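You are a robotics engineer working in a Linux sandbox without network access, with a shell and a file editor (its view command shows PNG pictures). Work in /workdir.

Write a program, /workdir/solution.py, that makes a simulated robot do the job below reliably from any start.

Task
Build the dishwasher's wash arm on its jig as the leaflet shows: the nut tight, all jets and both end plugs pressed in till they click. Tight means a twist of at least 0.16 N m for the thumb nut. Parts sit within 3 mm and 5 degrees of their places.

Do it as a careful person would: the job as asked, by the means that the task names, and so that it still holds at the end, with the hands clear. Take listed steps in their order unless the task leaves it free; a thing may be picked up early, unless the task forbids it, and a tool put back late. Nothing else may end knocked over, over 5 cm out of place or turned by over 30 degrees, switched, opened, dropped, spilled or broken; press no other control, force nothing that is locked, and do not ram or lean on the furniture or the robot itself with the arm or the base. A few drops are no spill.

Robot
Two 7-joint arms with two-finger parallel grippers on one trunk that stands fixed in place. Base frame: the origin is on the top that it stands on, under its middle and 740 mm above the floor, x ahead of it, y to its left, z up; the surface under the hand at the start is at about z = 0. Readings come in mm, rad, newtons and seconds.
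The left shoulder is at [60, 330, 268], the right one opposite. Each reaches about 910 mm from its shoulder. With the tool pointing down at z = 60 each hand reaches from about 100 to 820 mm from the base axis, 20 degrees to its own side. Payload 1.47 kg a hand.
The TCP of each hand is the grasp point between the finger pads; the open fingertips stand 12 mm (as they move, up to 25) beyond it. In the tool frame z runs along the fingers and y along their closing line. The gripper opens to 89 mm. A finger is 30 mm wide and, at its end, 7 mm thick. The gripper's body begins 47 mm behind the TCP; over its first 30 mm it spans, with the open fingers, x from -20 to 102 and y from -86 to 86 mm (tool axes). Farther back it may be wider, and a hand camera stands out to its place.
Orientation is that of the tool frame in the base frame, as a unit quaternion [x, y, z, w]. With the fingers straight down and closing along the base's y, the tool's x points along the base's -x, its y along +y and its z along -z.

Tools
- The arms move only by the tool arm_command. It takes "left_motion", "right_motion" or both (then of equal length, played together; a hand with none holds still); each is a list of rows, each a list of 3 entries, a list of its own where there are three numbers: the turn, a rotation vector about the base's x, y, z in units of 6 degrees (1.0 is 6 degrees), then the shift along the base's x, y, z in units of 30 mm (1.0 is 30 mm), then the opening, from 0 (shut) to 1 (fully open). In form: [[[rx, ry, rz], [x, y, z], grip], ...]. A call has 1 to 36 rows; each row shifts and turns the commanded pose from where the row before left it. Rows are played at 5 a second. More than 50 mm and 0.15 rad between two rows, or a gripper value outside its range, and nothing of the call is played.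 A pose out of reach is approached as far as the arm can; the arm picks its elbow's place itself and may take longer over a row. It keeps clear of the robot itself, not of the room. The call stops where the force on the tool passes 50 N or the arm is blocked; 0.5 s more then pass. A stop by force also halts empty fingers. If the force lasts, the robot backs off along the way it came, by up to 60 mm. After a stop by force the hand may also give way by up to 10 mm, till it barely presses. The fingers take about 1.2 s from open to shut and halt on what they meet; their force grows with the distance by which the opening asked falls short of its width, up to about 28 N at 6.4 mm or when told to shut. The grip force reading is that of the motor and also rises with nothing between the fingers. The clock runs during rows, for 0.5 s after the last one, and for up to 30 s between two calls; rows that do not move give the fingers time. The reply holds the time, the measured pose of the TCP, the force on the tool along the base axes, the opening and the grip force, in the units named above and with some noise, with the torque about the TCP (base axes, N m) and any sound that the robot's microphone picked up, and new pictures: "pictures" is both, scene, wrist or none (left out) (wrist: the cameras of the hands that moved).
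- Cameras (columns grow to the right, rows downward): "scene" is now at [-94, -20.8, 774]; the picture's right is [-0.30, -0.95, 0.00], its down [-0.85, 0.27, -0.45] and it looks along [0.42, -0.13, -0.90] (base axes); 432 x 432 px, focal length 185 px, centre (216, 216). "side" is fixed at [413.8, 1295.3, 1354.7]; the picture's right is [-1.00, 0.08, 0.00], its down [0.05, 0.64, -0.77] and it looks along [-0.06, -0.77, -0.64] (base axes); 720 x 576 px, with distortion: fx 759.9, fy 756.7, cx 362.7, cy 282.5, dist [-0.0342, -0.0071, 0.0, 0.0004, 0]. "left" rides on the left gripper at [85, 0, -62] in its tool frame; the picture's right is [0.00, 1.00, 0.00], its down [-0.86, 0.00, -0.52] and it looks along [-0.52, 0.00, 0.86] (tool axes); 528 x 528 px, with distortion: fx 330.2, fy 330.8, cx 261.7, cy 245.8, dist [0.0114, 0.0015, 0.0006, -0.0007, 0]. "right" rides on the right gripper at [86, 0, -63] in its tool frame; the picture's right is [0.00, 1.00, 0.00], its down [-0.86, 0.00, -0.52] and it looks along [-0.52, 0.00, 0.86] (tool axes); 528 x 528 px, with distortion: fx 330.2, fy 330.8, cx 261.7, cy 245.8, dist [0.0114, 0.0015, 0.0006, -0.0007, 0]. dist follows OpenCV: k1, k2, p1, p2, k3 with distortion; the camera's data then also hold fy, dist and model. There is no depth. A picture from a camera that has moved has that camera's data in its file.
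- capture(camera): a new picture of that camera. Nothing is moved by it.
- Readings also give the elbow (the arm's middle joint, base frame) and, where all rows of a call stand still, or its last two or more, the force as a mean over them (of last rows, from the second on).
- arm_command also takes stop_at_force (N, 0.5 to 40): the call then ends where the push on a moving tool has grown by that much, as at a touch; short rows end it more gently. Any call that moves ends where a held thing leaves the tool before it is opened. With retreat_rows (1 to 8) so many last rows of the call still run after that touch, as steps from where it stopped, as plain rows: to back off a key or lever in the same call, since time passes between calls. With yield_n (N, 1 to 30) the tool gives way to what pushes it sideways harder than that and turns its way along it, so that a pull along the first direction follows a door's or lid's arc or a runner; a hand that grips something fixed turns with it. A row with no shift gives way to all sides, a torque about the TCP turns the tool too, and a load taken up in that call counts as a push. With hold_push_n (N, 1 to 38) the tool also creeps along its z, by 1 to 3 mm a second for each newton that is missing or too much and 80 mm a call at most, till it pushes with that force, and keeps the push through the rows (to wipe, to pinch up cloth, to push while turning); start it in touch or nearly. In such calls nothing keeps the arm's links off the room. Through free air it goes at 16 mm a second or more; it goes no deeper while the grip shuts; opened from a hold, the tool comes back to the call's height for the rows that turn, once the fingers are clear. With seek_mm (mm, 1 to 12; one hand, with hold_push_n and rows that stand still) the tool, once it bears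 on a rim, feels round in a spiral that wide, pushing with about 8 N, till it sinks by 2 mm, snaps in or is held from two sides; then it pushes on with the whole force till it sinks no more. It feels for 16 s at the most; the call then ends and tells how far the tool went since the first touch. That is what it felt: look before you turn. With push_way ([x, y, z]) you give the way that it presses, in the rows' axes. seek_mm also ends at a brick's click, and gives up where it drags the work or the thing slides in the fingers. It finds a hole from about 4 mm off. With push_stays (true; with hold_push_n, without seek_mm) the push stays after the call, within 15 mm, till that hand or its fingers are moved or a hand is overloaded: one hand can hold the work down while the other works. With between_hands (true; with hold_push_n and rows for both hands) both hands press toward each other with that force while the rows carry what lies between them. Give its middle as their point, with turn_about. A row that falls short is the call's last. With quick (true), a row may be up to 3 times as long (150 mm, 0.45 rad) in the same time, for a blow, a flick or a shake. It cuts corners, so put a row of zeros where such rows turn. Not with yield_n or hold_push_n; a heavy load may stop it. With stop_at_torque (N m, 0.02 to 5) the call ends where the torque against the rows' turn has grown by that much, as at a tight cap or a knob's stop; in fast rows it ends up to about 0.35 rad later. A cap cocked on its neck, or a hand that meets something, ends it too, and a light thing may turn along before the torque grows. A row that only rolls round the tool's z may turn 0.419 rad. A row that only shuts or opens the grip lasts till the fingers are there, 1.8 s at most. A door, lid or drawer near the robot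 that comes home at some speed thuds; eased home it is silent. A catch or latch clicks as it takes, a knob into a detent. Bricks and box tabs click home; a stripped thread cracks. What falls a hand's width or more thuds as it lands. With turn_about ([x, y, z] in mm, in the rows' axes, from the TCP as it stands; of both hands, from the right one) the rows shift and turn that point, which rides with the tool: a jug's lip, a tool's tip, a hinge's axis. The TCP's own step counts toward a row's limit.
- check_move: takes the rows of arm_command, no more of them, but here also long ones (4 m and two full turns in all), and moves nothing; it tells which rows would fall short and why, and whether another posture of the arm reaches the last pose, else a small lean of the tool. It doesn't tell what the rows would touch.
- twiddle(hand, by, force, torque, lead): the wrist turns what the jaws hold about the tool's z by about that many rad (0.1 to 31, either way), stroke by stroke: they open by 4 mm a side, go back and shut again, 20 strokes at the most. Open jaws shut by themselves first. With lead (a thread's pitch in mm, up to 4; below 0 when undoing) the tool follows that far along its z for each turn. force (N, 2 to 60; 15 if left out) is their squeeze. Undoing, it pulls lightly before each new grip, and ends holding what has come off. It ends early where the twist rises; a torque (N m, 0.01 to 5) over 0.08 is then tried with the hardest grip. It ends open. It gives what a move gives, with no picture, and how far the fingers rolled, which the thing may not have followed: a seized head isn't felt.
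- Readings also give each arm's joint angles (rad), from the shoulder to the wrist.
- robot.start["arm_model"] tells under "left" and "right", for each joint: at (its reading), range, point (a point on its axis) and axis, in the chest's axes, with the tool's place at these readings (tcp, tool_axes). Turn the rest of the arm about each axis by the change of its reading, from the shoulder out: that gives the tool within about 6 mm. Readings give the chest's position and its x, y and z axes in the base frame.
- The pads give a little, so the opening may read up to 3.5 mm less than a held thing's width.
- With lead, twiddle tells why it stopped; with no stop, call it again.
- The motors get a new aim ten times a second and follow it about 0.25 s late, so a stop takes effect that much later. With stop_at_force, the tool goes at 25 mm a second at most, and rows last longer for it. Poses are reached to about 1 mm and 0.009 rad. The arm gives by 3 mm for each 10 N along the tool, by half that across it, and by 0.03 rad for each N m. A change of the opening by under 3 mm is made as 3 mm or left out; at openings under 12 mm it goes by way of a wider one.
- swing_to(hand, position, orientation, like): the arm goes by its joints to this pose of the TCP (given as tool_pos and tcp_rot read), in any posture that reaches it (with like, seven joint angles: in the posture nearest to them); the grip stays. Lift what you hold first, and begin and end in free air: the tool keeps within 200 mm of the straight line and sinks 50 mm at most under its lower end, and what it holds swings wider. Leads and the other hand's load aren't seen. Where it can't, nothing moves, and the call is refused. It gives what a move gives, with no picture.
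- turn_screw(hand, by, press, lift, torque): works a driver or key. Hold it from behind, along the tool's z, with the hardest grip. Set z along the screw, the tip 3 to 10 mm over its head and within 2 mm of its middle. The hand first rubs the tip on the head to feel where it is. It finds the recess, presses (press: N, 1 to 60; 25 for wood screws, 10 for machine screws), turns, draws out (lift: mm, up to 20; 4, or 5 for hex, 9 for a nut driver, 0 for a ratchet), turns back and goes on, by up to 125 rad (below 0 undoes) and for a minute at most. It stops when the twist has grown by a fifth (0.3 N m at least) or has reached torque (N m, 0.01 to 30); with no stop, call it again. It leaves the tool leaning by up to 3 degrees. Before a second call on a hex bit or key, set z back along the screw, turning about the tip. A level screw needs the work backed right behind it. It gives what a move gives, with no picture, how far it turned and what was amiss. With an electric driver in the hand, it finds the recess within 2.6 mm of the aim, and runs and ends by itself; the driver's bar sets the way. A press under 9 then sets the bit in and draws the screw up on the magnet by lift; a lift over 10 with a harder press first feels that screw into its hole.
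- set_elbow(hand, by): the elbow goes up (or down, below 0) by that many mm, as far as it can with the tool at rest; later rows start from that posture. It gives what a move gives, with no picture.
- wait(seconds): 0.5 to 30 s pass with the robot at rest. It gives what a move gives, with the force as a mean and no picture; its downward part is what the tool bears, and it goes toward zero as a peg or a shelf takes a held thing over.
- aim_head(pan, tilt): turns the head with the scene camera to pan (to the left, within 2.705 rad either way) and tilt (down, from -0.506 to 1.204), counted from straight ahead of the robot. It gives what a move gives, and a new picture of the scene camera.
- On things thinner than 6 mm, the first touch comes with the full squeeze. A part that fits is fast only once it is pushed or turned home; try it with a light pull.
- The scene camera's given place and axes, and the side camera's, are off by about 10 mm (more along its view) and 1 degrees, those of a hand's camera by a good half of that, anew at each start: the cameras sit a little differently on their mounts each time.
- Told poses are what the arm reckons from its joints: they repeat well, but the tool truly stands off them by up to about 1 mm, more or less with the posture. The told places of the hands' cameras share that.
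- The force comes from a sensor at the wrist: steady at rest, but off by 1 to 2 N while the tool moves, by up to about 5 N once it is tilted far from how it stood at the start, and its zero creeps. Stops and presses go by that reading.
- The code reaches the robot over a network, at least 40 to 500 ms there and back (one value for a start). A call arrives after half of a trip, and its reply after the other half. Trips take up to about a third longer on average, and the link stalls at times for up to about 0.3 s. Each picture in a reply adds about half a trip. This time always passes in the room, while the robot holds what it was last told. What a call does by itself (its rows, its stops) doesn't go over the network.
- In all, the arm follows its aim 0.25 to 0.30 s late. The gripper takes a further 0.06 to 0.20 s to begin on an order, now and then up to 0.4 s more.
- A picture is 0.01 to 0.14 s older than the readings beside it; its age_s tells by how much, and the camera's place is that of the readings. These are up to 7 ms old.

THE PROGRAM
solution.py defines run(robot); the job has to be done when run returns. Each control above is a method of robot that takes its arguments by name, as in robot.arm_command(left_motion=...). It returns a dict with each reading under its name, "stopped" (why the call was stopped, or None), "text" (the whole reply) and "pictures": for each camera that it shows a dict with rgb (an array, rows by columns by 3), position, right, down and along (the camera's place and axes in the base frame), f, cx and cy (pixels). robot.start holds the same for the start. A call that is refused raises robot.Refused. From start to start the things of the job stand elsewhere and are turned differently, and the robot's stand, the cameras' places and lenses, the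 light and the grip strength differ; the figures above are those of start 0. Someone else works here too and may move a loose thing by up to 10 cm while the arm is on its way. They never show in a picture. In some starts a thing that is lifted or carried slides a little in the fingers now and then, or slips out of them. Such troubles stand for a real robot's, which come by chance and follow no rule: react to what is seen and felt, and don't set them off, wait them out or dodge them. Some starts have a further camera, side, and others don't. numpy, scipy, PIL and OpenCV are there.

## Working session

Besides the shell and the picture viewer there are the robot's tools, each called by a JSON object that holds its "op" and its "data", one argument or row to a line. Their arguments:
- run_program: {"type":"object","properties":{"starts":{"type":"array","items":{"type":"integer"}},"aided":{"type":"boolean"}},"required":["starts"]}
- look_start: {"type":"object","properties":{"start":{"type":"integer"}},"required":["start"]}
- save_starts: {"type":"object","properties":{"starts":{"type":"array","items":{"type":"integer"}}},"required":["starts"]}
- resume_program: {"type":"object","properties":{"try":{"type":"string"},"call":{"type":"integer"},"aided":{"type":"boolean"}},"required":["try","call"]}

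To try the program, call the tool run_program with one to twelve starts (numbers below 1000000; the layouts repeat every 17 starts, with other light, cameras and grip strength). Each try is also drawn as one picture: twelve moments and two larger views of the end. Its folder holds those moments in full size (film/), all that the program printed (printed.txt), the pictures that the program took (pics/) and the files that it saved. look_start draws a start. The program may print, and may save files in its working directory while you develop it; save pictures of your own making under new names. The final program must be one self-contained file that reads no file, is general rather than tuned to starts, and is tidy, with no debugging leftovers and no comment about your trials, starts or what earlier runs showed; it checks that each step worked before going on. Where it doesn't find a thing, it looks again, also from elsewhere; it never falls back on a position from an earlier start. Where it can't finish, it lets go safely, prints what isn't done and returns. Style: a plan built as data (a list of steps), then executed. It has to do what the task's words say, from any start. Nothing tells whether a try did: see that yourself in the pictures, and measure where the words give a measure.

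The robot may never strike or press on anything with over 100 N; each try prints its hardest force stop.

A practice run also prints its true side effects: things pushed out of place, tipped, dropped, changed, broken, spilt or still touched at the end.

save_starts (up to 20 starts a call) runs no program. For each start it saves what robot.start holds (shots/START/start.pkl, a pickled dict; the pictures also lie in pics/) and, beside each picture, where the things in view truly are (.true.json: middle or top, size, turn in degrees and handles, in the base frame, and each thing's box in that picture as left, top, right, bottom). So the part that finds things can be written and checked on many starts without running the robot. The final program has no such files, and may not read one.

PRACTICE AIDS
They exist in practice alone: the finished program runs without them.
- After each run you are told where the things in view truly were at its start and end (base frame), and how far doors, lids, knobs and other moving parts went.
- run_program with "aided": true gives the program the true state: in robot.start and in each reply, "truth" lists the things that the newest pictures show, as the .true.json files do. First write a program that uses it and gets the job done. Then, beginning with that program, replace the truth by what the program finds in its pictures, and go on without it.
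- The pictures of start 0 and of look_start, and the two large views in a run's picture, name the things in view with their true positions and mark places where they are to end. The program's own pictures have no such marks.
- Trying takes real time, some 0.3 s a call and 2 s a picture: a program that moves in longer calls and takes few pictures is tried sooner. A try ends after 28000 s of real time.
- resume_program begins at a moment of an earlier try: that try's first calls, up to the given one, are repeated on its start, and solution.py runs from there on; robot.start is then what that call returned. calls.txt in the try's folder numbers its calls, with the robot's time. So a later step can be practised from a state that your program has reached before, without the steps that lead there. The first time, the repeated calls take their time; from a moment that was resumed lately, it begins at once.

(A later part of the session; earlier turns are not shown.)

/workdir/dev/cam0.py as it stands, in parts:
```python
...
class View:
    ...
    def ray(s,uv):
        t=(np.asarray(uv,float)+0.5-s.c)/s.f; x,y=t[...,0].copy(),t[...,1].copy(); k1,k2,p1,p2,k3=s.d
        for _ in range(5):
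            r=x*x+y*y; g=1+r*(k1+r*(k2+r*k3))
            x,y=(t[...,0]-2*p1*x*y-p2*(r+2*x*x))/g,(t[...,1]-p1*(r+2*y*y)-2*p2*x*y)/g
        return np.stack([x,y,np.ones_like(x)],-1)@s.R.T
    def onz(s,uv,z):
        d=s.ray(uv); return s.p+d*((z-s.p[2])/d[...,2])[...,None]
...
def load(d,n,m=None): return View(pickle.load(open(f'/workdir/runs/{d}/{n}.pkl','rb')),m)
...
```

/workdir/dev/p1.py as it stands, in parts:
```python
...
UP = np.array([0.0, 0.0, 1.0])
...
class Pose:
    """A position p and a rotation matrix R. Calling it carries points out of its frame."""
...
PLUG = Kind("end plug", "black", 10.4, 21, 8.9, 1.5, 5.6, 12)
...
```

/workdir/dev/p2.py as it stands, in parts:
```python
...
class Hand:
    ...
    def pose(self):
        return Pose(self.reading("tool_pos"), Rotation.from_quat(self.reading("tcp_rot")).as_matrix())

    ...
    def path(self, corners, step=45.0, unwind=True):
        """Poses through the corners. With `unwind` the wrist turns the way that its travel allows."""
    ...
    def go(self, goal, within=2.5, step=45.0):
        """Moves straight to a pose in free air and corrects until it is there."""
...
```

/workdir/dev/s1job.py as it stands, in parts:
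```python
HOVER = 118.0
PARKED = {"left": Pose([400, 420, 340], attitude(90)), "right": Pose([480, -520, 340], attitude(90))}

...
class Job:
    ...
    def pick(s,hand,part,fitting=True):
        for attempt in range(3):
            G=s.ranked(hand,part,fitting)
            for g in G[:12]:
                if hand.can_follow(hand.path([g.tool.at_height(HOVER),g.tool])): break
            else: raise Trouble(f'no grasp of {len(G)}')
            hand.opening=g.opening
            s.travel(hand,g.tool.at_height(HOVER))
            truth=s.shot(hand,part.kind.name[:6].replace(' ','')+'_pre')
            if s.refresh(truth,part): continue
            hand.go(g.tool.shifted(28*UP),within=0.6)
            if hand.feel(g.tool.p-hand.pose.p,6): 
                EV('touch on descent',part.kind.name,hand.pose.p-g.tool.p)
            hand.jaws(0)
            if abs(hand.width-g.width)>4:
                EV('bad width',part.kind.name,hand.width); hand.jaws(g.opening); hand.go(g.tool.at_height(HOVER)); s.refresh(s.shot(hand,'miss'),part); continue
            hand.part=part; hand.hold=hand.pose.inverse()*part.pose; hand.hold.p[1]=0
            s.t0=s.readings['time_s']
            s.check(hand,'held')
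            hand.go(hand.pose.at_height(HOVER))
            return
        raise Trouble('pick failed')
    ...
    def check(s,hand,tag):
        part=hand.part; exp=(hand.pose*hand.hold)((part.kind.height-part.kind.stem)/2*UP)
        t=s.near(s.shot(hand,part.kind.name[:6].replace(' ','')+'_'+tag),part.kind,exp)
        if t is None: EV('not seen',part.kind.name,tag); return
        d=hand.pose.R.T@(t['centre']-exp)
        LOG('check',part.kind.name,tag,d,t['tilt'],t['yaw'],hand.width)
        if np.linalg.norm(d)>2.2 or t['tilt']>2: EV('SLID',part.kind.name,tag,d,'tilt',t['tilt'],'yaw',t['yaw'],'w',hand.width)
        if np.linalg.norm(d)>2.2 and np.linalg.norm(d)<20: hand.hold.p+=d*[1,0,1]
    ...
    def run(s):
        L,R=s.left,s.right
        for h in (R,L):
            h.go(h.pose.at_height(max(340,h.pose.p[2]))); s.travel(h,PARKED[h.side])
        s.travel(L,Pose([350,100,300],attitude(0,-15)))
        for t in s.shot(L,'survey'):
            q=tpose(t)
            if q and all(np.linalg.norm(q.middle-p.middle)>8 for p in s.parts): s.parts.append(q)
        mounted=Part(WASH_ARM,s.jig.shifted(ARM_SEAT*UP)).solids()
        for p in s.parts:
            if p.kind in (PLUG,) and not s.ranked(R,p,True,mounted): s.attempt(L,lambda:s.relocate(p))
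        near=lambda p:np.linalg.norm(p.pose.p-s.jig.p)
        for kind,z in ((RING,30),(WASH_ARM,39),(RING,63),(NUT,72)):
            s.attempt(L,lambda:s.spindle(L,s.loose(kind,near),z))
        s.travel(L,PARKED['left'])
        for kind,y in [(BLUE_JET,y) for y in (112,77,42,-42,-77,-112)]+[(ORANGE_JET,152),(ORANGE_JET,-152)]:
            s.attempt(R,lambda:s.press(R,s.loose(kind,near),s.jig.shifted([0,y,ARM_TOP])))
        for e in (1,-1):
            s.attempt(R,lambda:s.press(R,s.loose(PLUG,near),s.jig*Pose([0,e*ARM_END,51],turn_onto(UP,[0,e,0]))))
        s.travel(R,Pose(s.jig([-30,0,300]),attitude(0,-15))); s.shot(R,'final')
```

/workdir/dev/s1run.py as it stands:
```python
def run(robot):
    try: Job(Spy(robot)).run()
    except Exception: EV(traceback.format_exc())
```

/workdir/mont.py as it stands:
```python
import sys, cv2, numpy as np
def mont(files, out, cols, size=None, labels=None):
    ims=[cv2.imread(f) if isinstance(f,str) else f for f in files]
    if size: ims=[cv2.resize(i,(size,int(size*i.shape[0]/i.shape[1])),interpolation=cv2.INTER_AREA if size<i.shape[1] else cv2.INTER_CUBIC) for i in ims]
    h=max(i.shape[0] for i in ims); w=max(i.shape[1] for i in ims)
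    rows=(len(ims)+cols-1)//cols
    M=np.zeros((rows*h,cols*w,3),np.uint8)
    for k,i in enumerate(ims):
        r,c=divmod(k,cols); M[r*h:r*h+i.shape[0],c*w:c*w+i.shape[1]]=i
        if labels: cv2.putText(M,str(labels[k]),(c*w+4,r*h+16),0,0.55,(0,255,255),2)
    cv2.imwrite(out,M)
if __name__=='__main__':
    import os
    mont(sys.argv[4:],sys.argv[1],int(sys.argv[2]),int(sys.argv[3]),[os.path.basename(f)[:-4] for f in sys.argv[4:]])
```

{"op": "run_program", "data": {
  "starts": [15],
  "aided": true
}}

```text
start 15: the program ran to its end; ended at 4 s after 3 calls; force stops 0; side effects: none; picture: runs/010_start15/film.png
truly, at the start (base frame, mm): wash arm middle [293.0, -286.0, 12.0], turned -91.0 degrees; bearing ring middle [278.0, 25.0, 5.0], turned 158.0 degrees; bearing ring middle [183.0, -164.0, 5.0], turned 33.0 degrees; blue jet middle [299.0, -518.0, 19.0], turned -90.0 degrees; blue jet middle [343.0, -562.0, 19.0], turned -90.0 degrees; blue jet middle [387.0, -518.0, 19.0], turned -90.0 degrees; blue jet middle [387.0, -562.0, 19.0], turned -90.0 degrees; blue jet middle [431.0, -518.0, 19.0], turned -90.0 degrees; blue jet middle [299.0, -562.0, 19.0], turned -90.0 degrees; orange jet middle [343.0, -518.0, 19.0], turned -90.0 degrees; orange jet middle [431.0, -562.0, 19.0], turned -90.0 degrees; end plug middle [381.0, -75.0, 10.0], turned -94.0 degrees; end plug middle [481.0, 66.0, 10.0], turned -64.0 degrees; thumb nut middle [284.0, 118.0, 9.0], turned -151.0 degrees; wash arm leaflet middle [604.0, -187.0, 133.0], turned -91.0 degrees
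truly, at the end (base frame, mm): wash arm middle [293.0, -286.0, 12.0], turned -91.0 degrees; bearing ring middle [278.0, 25.0, 5.0], turned 158.0 degrees; bearing ring middle [183.0, -164.0, 5.0], turned 33.0 degrees; blue jet middle [299.0, -518.0, 19.0], turned -90.0 degrees; blue jet middle [343.0, -562.0, 19.0], turned -90.0 degrees; blue jet middle [387.0, -518.0, 19.0], turned -90.0 degrees; blue jet middle [387.0, -562.0, 19.0], turned -90.0 degrees; blue jet middle [431.0, -518.0, 19.0], turned -90.0 degrees; blue jet middle [299.0, -562.0, 19.0], turned -90.0 degrees; orange jet middle [343.0, -518.0, 19.0], turned -90.0 degrees; orange jet middle [431.0, -562.0, 19.0], turned -90.0 degrees; end plug middle [381.0, -75.0, 10.0], turned -94.0 degrees; end plug middle [481.0, 66.0, 10.0], turned -64.0 degrees; thumb nut middle [284.0, 118.0, 9.0], turned -151.0 degrees; wash arm leaflet middle [604.0, -187.0, 133.0], turned -91.0 degrees
```

```bash
cd /workdir && cat runs/010_start15/log.txt; python3 -c "
import pickle;d=pickle.load(open('shots/15/start.pkl','rb'));print(d['right_tool_pos'],d['right_joint angles'],d['left_tool_pos'],d['left_joint angles']); print([(j['range'],j['point'],j['axis']) for j in d['arm_model']['right']['joints']] if 'joints' in d['arm_model']['right'] else d['arm_model']['right'])"
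```

```text
#1 1.0 r arm_c n2  p[ 152.  -603.   324.3] a[-0.1 -0.2  3.6] F[  0.5   7.  -23.9] w84.9 j[-1.2 -0.6 -0.1  2.3 -0.   1.5  1.9] right joints allow a turn about the tool's z of: [2.269, -6.283]
#2 2.3 r arm_c n2  p[ 150.9 -602.8  323.8] a[ 0.2 -0.7  2.8] F[  0.9   4.9 -26.6] w84.4 j[-1.2 -0.6 -0.1  2.3 -0.   1.5  1.9] right joints allow a turn about the tool's z of: [2.269, -6.283]
#3 3.9 r arm_c n2  p[ 150.6 -602.2  322.6] a[ 0.1 -0.8  2.8] F[ 0.2  4.8 -5.1] w87.6 j[-1.2 -0.6 -0.1  2.3 -0.   1.5  1.9] right joints allow a turn about the tool's z of: [2.269, -6.283] stops so far: 1 stopped in row 2 (right hand): the arm was blocked (hand on something outside); the commanded pose is now the measured one
!! Traceback (most recent call last):
  File "solution.py", line 621, in run
    try: Job(Spy(robot)).run()
         ~~~~~~~~~~~~~~~~~~~^^
  File "solution.py", line 603, in run
    h.go(h.pose.at_height(max(340,h.pose.p[2]))); s.travel(h,PARKED[h.side])
    ~~~~^^^^^^^^^^^^^^^^^^^^^^^^^^^^^^^^^^^^^^^^
  File "solution.py", line 355, in go
    raise Trouble(f"the {self.side} hand was stopped: {reply['stopped']}")
<run_path>.Trouble: the right hand was stopped: stopped in row 2 (right hand): the arm was blocked (hand on something outside); the commanded pose is now the measured one

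[152.5, -608.7, 310.6] [-1.164, -0.641, -0.063, 2.367, -0.038, 1.415, 1.934] [318.1, -41.5, 366.2] [0.859, -0.08, 0.099, 1.735, 0.007, 1.489, -2.185]
{'at': [-1.16431, -0.64123, -0.06266, 2.36736, -0.03805, 1.41459, 1.93348], 'range': [[-3.05433, 3.05433], [-2.02458, 2.05949], [-3.05433, 3.05433], [-0.05236, 3.15905], [-3.05433, 3.05433], [-1.65806, 3.10669], [-3.05433, 3.05433]], 'point': [[60.0, -330.0, 0.0], [60.0, -330.0, 0.0], [-9.3, -169.0, 234.8], [4.3, -208.9, 266.2], [125.7, -537.6, 289.4], [125.7, -537.6, 289.4], [152.6, -608.6, 192.4]], 'axis': [[0.0, 0.0, 1.0], [0.9185, 0.3955, 0.0], [-0.2366, 0.5494, 0.8013], [0.9365, 0.3485, 0.0375], [0.35, -0.9238, -0.1555], [0.9351, 0.3543, -0.0001], [-0.0001, -0.0001, -1.0]], 'slides': [False, False, False, False, False, False, False], 'tcp': [152.6, -608.7, 42.6], 'tool_axes': [[-1.0, 0.0005, 0.0001], [0.0005, 1.0, -0.0001], [-0.0001, -0.0001, -1.0]]}
```

```bash
cd /workdir && python3 - <<'E'
import cv2
from mont import mont
ims=[cv2.imread(f'shots/{s}/pics/000_side.png')[:300,:] for s in (0,15)]+[cv2.resize(cv2.imread(f'shots/{s}/pics/000_scene.png')[100:400,200:],None,fx=2,fy=2,interpolation=cv2.INTER_CUBIC) for s in (0,15)]
mont(ims,'v/a.png',2)
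E
```

```text
(no output)
```

View /workdir/v/a.png

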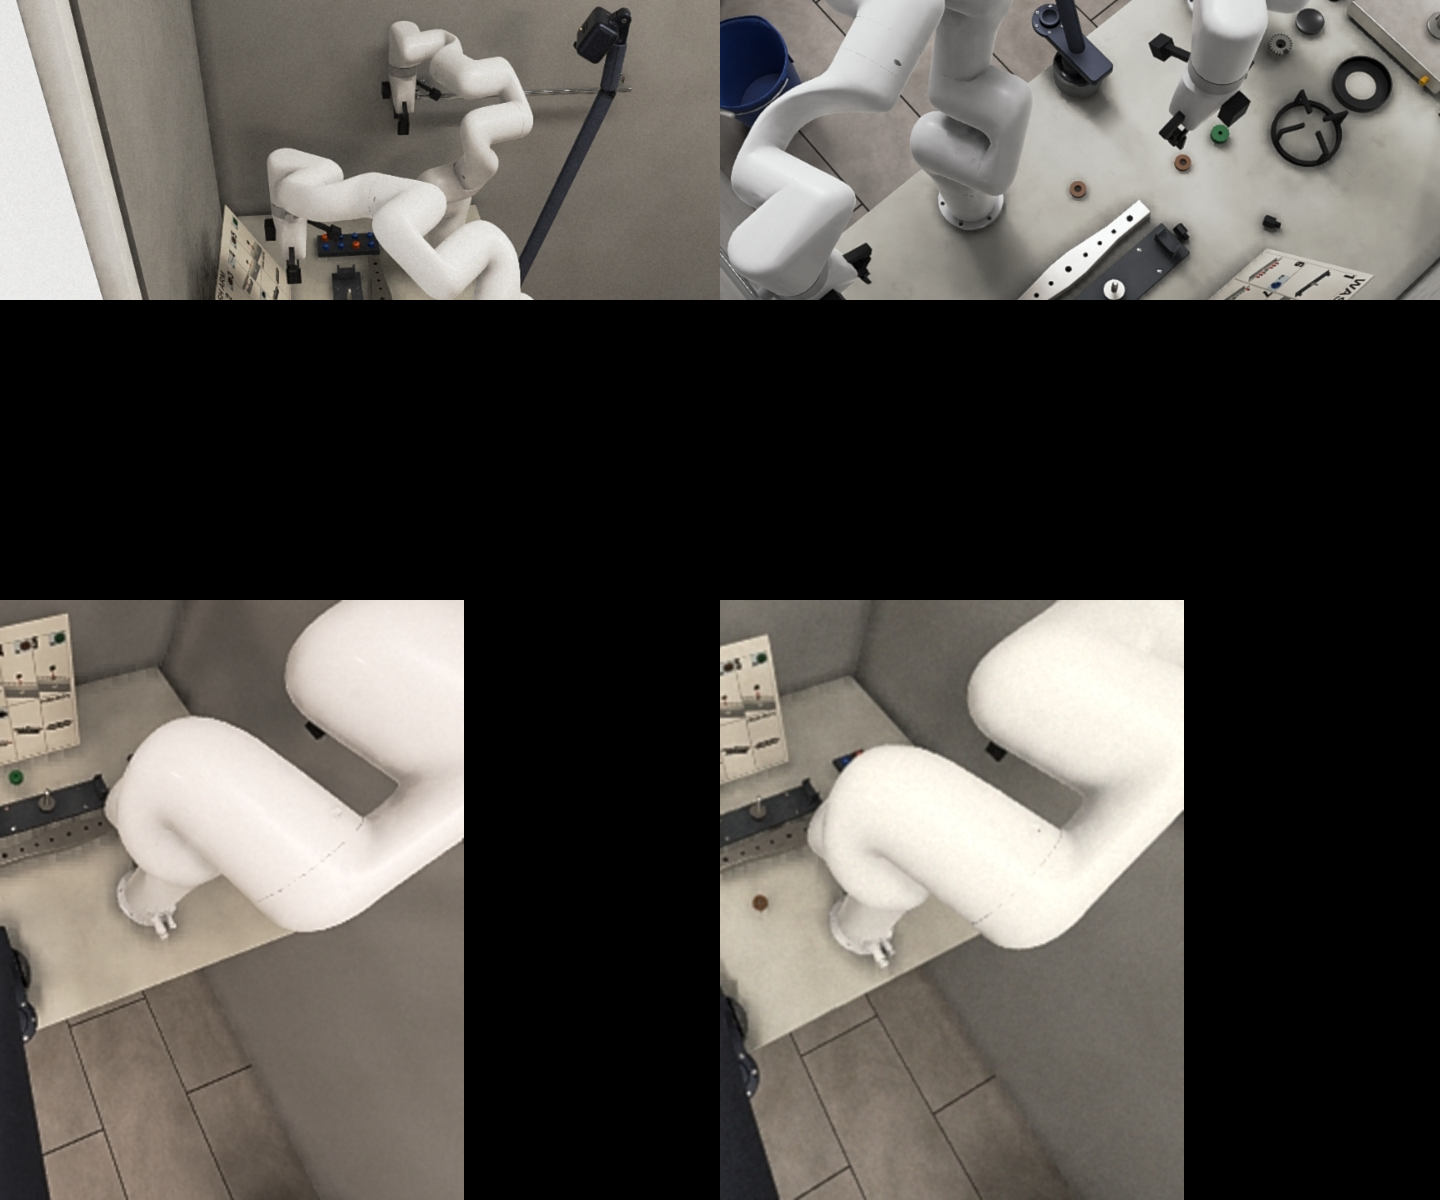

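```bash
cd /workdir && python3 - <<'E'
import sys; sys.path.insert(0,'dev')
from cam0 import *
def V(s,c): return View(pickle.load(open(f'shots/{s}/start.pkl','rb'))['pictures'][c])
v=V(0,'side'); print('table corner',v.onz(np.array([222,215.]),0),v.onz(np.array([480,208.]),0))
print('scene',V(0,'scene').onz(np.array([200+160/2,100+68/2]),0),V(15,'scene').onz(np.array([200+(850-720)/2,100+77/2]),0))
def ony(v,uv,y): d=v.ray(np.array(uv,float)); return v.p+d*(y-v.p[1])/d[1]
for y in(-650,-690,-730): print(y,ony(v,(412,95),y),ony(v,(628,90),y),'| 1:',ony(V(1,'side'),(352,52),y),ony(V(1,'side'),(606,11),y))
for s in range(17):
    d=pickle.load(open(f'shots/{s}/start.pkl','rb')); print(s,d['right_tool_pos'],d['right_tcp_rot'],d['left_tool_pos'],d['left_tcp_rot'])
E
```

```text
table corner [ 684.97402673 -688.92203514    0.        ] [-125.2702458  -659.07044349    0.        ]
scene [ 6.75968744e+02 -6.67275137e+02 -1.13686838e-13] [ 719.98731063 -724.26616584    0.        ]
-650 [ 109.35104494 -650.          401.56564335] [-515.59634204 -650.          393.96596193] | 1: [ 167.02488565 -650.          384.36909868] [-474.2604368  -650.          380.84473921]
-690 [ 103.09084949 -690.          381.96693144] [-534.70694384 -690.          374.21098248] | 1: [ 157.7325406  -690.          348.79528716] [-502.44189296 -690.          345.16711739]
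-730 [  96.83065405 -730.          362.36821954] [-553.81754564 -730.          354.45600303] | 1: [ 148.44019555 -730.          313.22147563] [-530.62334912 -730.          309.48949557]
0 [152.7, -608.6, 339.6] [0.0, 1.0, 0.0, 0.0] [462.1, -29.0, 307.0] [0.0, 1.0, 0.0, 0.0]
1 [338.8, -412.8, 343.5] [0.0, 1.0, 0.0, 0.0] [318.1, -36.2, 382.4] [0.0, 1.0, 0.0, 0.0]
2 [152.9, -608.7, 310.7] [0.0, 1.0, 0.0, 0.0] [462.4, -16.7, 361.5] [0.0, 1.0, 0.0, 0.0]
3 [152.7, -608.9, 328.3] [0.0, 1.0, 0.0, 0.0] [521.0, -2.0, 274.6] [0.0, 1.0, 0.0, -0.001]
4 [152.5, -609.1, 347.5] [0.001, 1.0, -0.001, 0.001] [318.3, -39.4, 382.2] [0.0, 1.0, 0.0, 0.0]
5 [342.2, -430.6, 336.3] [0.001, 1.0, 0.0, 0.0] [462.5, -11.5, 318.8] [0.001, 1.0, 0.0, 0.001]
6 [359.4, -446.8, 327.0] [0.0, 1.0, 0.001, 0.0] [463.0, -7.5, 356.3] [0.0, 1.0, 0.0, 0.0]
7 [152.6, -608.8, 295.4] [0.0, 1.0, 0.0, 0.0] [462.0, -27.7, 302.6] [0.0, 1.0, 0.0, 0.0]
8 [152.1, -608.9, 420.3] [-0.001, 1.0, 0.001, -0.001] [390.0, -34.6, 284.9] [0.0, 1.0, 0.0, 0.0]
9 [434.7, -504.9, 303.8] [0.0, 1.0, 0.0, 0.0] [462.0, -23.8, 356.1] [0.0, 1.0, 0.0, 0.0]
10 [152.8, -608.5, 307.1] [0.0, 1.0, 0.001, -0.001] [462.6, -11.8, 342.8] [0.0, 1.0, 0.001, 0.0]
11 [65.6, -623.7, 281.9] [0.001, 1.0, 0.0, 0.0] [390.0, -36.3, 332.9] [-0.001, 1.0, 0.0, -0.001]
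12 [383.8, -414.7, 289.9] [-0.001, 1.0, -0.001, 0.0] [455.2, -83.2, 297.6] [0.0, 1.0, 0.0, 0.0]
13 [327.2, -504.9, 383.5] [0.0, 1.0, 0.0, 0.002] [461.8, -32.0, 252.5] [0.0, 1.0, 0.0, 0.0]
14 [378.1, -447.9, 321.5] [0.0, 1.0, 0.0, 0.0] [317.6, -42.1, 373.9] [0.0, 1.0, 0.0, 0.0]
15 [152.5, -608.7, 310.6] [0.0, 1.0, 0.0, 0.0] [318.1, -41.5, 366.2] [0.0, 1.0, 0.001, 0.0]
16 [152.8, -608.8, 312.7] [0.0, 1.0, 0.0, 0.0] [462.0, -25.3, 330.0] [0.0, 1.0, 0.0, 0.0]
```

```bash
cd /workdir
python3 - <<'E'
s=open('dev/s1job.py').read()
s=s.replace("""        for h in (R,L):
""","""        R.go(Pose([max(330,R.pose.p[0]),max(-500,R.pose.p[1]),R.pose.p[2]],R.pose.R))
        for h in (R,L):
""").replace("[480, -520, 340]","[480, -500, 340]")
open('dev/s1job.py','w').write(s)
E
cat dev/p1.py dev/p2.py dev/dbg.py dev/s1job.py dev/s1run.py > solution.py
```

```text
(no output)
```

{"op": "run_program", "data": {
  "starts": [15],
  "aided": true
}}

```text
start 15: the program ran to its end; ended at 669 s after 368 calls; force stops 0; side effects: none; picture: runs/011_start15/film.png
truly, at the start (base frame, mm): wash arm middle [293.0, -286.0, 12.0], turned -91.0 degrees; bearing ring middle [278.0, 25.0, 5.0], turned 158.0 degrees; bearing ring middle [183.0, -164.0, 5.0], turned 33.0 degrees; blue jet middle [299.0, -518.0, 19.0], turned -90.0 degrees; blue jet middle [343.0, -562.0, 19.0], turned -90.0 degrees; blue jet middle [387.0, -518.0, 19.0], turned -90.0 degrees; blue jet middle [387.0, -562.0, 19.0], turned -90.0 degrees; blue jet middle [431.0, -518.0, 19.0], turned -90.0 degrees; blue jet middle [299.0, -562.0, 19.0], turned -90.0 degrees; orange jet middle [343.0, -518.0, 19.0], turned -90.0 degrees; orange jet middle [431.0, -562.0, 19.0], turned -90.0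 degrees; end plug middle [381.0, -75.0, 10.0], turned -94.0 degrees; end plug middle [481.0, 66.0, 10.0], turned -64.0 degrees; thumb nut middle [284.0, 118.0, 9.0], turned -151.0 degrees; wash arm leaflet middle [604.0, -187.0, 133.0], turned -91.0 degrees
truly, at the end (base frame, mm): wash arm middle [380.0, -250.0, 51.0], turned -90.0 degrees; bearing ring middle [380.0, -250.0, 68.0], turned 159.0 degrees; bearing ring middle [380.0, -250.0, 35.0], turned 33.0 degrees; blue jet middle [380.0, -208.0, 66.0], turned -90.0 degrees; blue jet middle [380.0, -327.0, 66.0], turned -90.0 degrees; blue jet middle [380.0, -138.0, 66.0], turned -90.0 degrees; blue jet middle [380.0, -292.0, 66.0], turned -90.0 degrees; blue jet middle [380.0, -173.0, 66.0], turned -90.0 degrees; blue jet middle [380.0, -362.0, 66.0], turned -90.0 degrees; orange jet middle [380.0, -98.0, 66.0], turned -90.0 degrees; orange jet middle [380.0, -402.0, 66.0], turned -90.0 degrees; end plug middle [380.0, -55.0, 51.0], turned -179.0 degrees; end plug middle [380.0, -444.0, 51.0], turned 0.0 degrees; thumb nut middle [380.0, -250.0, 82.0], turned -144.0 degrees; spill ring middle [395.0, 409.0, 9.0], turned -90.0 degrees; wash arm leaflet middle [604.0, -187.0, 133.0], turned -91.0 degrees
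```

```bash
cd /workdir; grep -v '^#' runs/011_start15/log.txt; grep -c '^#' runs/011_start15/log.txt; tail -5 runs/011_start15/log.txt | cut -c1-250
```

```text
check end plug held [ 0.  -5.4 -0. ] 90 -94.0 32.9
!! SLID end plug held [ 0.  -5.4 -0. ] tilt 90 yaw -94.0 w 32.9
!! relocated end plug
check bearing ring held [ 0.  -0.2 -0.5] 0 33.0 32.0
check bearing ring hover [-0.3  0.1 -0.3] 0 33.0 32.0
check wash arm held [0.  0.1 0. ] 0 -91.0 54.1
check wash arm hover [-0.2  0.5  0.1] 0 -90.0 54.1
check bearing ring held [ 0.  -0.2 -0.5] 0 158.0 30.8
check bearing ring hover [-0.1  0.2  0.2] 0 158.0 30.8
check thumb nut held [-0.  -0.7  0. ] 0 -151.0 36.1
check thumb nut hover [-0.1  0.3 -0.7] 0 -151.0 36.1
nut touch [ 0.1 -0.1  8. ]
nut [-0.3  0.8  3.5]
check blue jet held [-0.   0.1 -0. ] 0 -90.0 17.2
check blue jet hover [ 0.3  0.  -0. ] 0 -90.0 17.2
first touch 1.799999999999983
pressed -2.40000000000002 [-0.3  0.5  1.1]
check blue jet held [-0.   0.1 -0. ] 0 -90.0 17.2
check blue jet hover [ 0.  -0.2 -0.4] 0 -90.0 17.2
first touch 2.4002232656400935
pressed -1.9997767343599122 [-1.  -0.1  2.1]
check blue jet held [ 0. -0. -0.] 0 -90.0 17.2
check blue jet hover [-0.1  0.  -0.7] 0 -90.0 17.2
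first touch 2.2000540167708067
pressed -1.5999459832291905 [-1.1  0.1  1.9]
check blue jet held [ 0.  -0.3  0. ] 0 -90.0 17.2
check blue jet hover [ 0.1  0.4 -0.3] 0 -90.0 17.2
first touch 7.900000000000006
pressed -1.9000000000000057 [-10.3  -0.2  26.8]
check blue jet held [ 0.  -0.4 -0. ] 0 -90.0 17.2
check blue jet hover [ 0.   0.3 -0.2] 0 -90.0 17.2
first touch 2.2982227297831486
pressed -1.80177727021686 [-0.8 -0.1  1.9]
check blue jet held [-0.  0.  0.] 0 -90.0 17.2
check blue jet hover [ 0.2 -0.3  0.6] 1 -90.0 17.2
first touch 1.700054618919026
pressed -1.299945381080974 [-0.9  0.1  1.1]
check orange jet held [ 0.  -0.2  0. ] 0 -90.0 20.7
check orange jet hover [-0.   0.3  0.1] 0 -90.0 20.7
first touch 2.3992085297254278
pressed -1.300791470274575 [0.8 0.3 1.6]
check orange jet held [ 0.  -0.3  0. ] 0 -90.0 20.7
check orange jet hover [-0.   0.2  0.2] 0 -90.0 20.7
first touch 1.700472024901174
pressed -1.8995279750988203 [-0.8  0.   1.2]
!! MOVED end plug [ 4.9 -0.5 -0.1] axis [-1.  0.  0.] [-1. -0.  0.] tilt 90
check end plug held [ 0.  0. -0.] 90 -90.0 20.5
!! SLID end plug held [ 0.  0. -0.] tilt 90 yaw -90.0 w 20.5
check end plug hover [-0.3  0.5  0.1] 90 -180.0 20.5
!! SLID end plug hover [-0.3  0.5  0.1] tilt 90 yaw -180.0 w 20.5
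first touch 6.964166696748115
pressed -0.7379468905703592 [-0.4 18.7 -2.9]
check end plug held [-0.9  0.   0. ] 90 -64.0 20.5
!! SLID end plug held [-0.9  0.   0. ] tilt 90 yaw -64.0 w 20.5
check end plug hover [-0.4  0.2 -0.2] 90 0.0 20.5
!! SLID end plug hover [-0.4  0.2 -0.2] tilt 90 yaw 0.0 w 20.5
first touch 8.988861684502169
pressed -0.30864891225251845 [ -0.3 -27.9  -3.9]
316
#363 658.1 r arm_c n3  p[ 380.2 -448.6  116.9] a[89.6  0.1 -0.2] F[0.6 0.2 0. ] w32.0 j[-0.8 -0.3  0.4  2.7  0.2  0.7  1.1] right joints allow a turn about the tool's z of: [2.618, -4.363]
#364 659.2 r arm_c n2  p[ 379.9 -457.3  117.9] a[89.6 -0.6 -0.4] F[ 0.2 -0.1  0.5] w32.0 j[-0.8 -0.3  0.4  2.7  0.1  0.7  1.1] right joints allow a turn about the tool's z of: [2.618, -4.363]
#366 667.4 r arm_c n36  p[ 349.2 -249.9  301.1] a[  0.  -15.1   0.1] F[0.3 0.3 0. ] w32.0 j[ 0.5 -0.4 -0.3  2.2 -0.   1.6 -2.8] right joints allow a turn about the tool's z of: [6.283, -1.745]
#367 668.3 r arm_c n1  p[ 349.8 -250.2  301.6] a[ -0.1 -14.9   0.1] F[0.1 0.  0.4] w32.0 j[ 0.5 -0.4 -0.3  2.2 -0.   1.6 -2.8] right joints allow a turn about the tool's z of: [6.283, -1.745]
#368 capture {'camera': 'right'}
```

```bash
cd /workdir && python3 - <<'E'
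s=open('dev/s1job.py').read()
s=s.replace("hand.hold.p[1]=0","hand.hold.p[1]-=hand.hold((part.kind.height-part.kind.stem)/2*UP)[1]")
s=s.replace("or t['tilt']>2:","or abs(t['tilt']-(90 if part.kind is PLUG else 0))>2:")
open('dev/s1job.py','w').write(s)
E
cat dev/p1.py dev/p2.py dev/dbg.py dev/s1job.py dev/s1run.py > solution.py; grep -n -i 'snap\|twid' runs/011_start15/log.txt | cut -c1-330 | sed -n '1,6p;12,16p'
```

```text
109:#115 215.7 l twidd n0 {'hand': 'left', 'by': 31, 'force': 20, 'torque': 0.25, 'lead': 1.25} p[ 380.  -249.7  107.4] a[-50.4  -0.2  -0.2] F[ 0.2 -0.6  0.2] w54.1 j[ 0.6  0.9  0.7  1.2 -0.6  1.2 -2.7] fingers rolled: 18.151 strokes: 7
110:#116 279.4 l twidd n0 {'hand': 'left', 'by': 31, 'force': 20, 'torque': 0.25, 'lead': 1.25} p[ 379.9 -249.8  104.5] a[-60.3  -0.3   0.6] F[-0.3 -0.4  0.2] w54.1 j[ 0.6  0.9  0.7  1.2 -0.6  1.2 -2.8] fingers rolled: 15.882 strokes: 6
111:#117 315.4 l twidd n0 {'hand': 'left', 'by': 31, 'force': 20, 'torque': 0.25, 'lead': 1.25} p[ 379.7 -249.4  104.4] a[141.8   0.4  -0.7] F[-0.2 -0.3  0. ] w54.1 j[ 1.   0.8  0.1  1.2 -0.1  1.1  0.5] fingers rolled: 3.718 strokes: 4 stopped: the twist at the wrist rose to the torque asked for
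135:#141 350.1 r arm_c n8 {'stop_at_force': 30} p[ 381.1 -137.    88.1] a[90.3  0.   0.2] F[-0.3  0.5  1.1] w17.2 j[-0.6 -0.1  1.1  2.6  0.2  0.7  1.9] right joints allow a turn about the tool's z of: [1.745, -5.061] heard: snap stopped in row 7 (right hand): the force on the tool changed by as much as was asked; the commanded p
157:#162 380.9 r arm_c n9 {'stop_at_force': 30} p[ 380.5 -173.1   88.3] a[89.8 -0.   0.3] F[-1.  -0.1  2.1] w17.2 j[-0.5 -0.2  1.   2.6  0.3  0.7  1.8] right joints allow a turn about the tool's z of: [1.745, -5.061] heard: snap stopped in row 9 (right hand): the force on the tool changed by as much as was asked; the commanded p
182:#186 413.1 r arm_c n9 {'stop_at_force': 30} p[ 380.6 -207.8   88.4] a[90.1 -0.2  0.2] F[-1.1  0.1  1.9] w17.2 j[-0.6 -0.3  1.   2.7  0.4  0.7  1.6] right joints allow a turn about the tool's z of: [1.92, -4.887] heard: snap stopped in row 9 (right hand): the force on the tool changed by as much as was asked; the commanded po
338:#335 611.7 r arm_c n11 {'stop_at_force': 30} p[379.9 -43.3  70.2] a[-89.5  -1.3   0. ] F[-0.4 18.7 -2.9] w20.0 j[ 0.6  0.1  0.1  2.4  0.   0.6 -0.9] right joints allow a turn about the tool's z of: [4.014, -2.269] heard: snap
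366:#360 653.5 r arm_c n12 {'stop_at_force': 30} p[ 380.5 -456.5   68.7] a[89.3 -0.8 -0.7] F[ -0.3 -27.9  -3.9] w20.5 j[-0.8 -0.1  0.4  2.7  0.1  0.5  1.2] right joints allow a turn about the tool's z of: [1.92, -4.189] heard: snap
```

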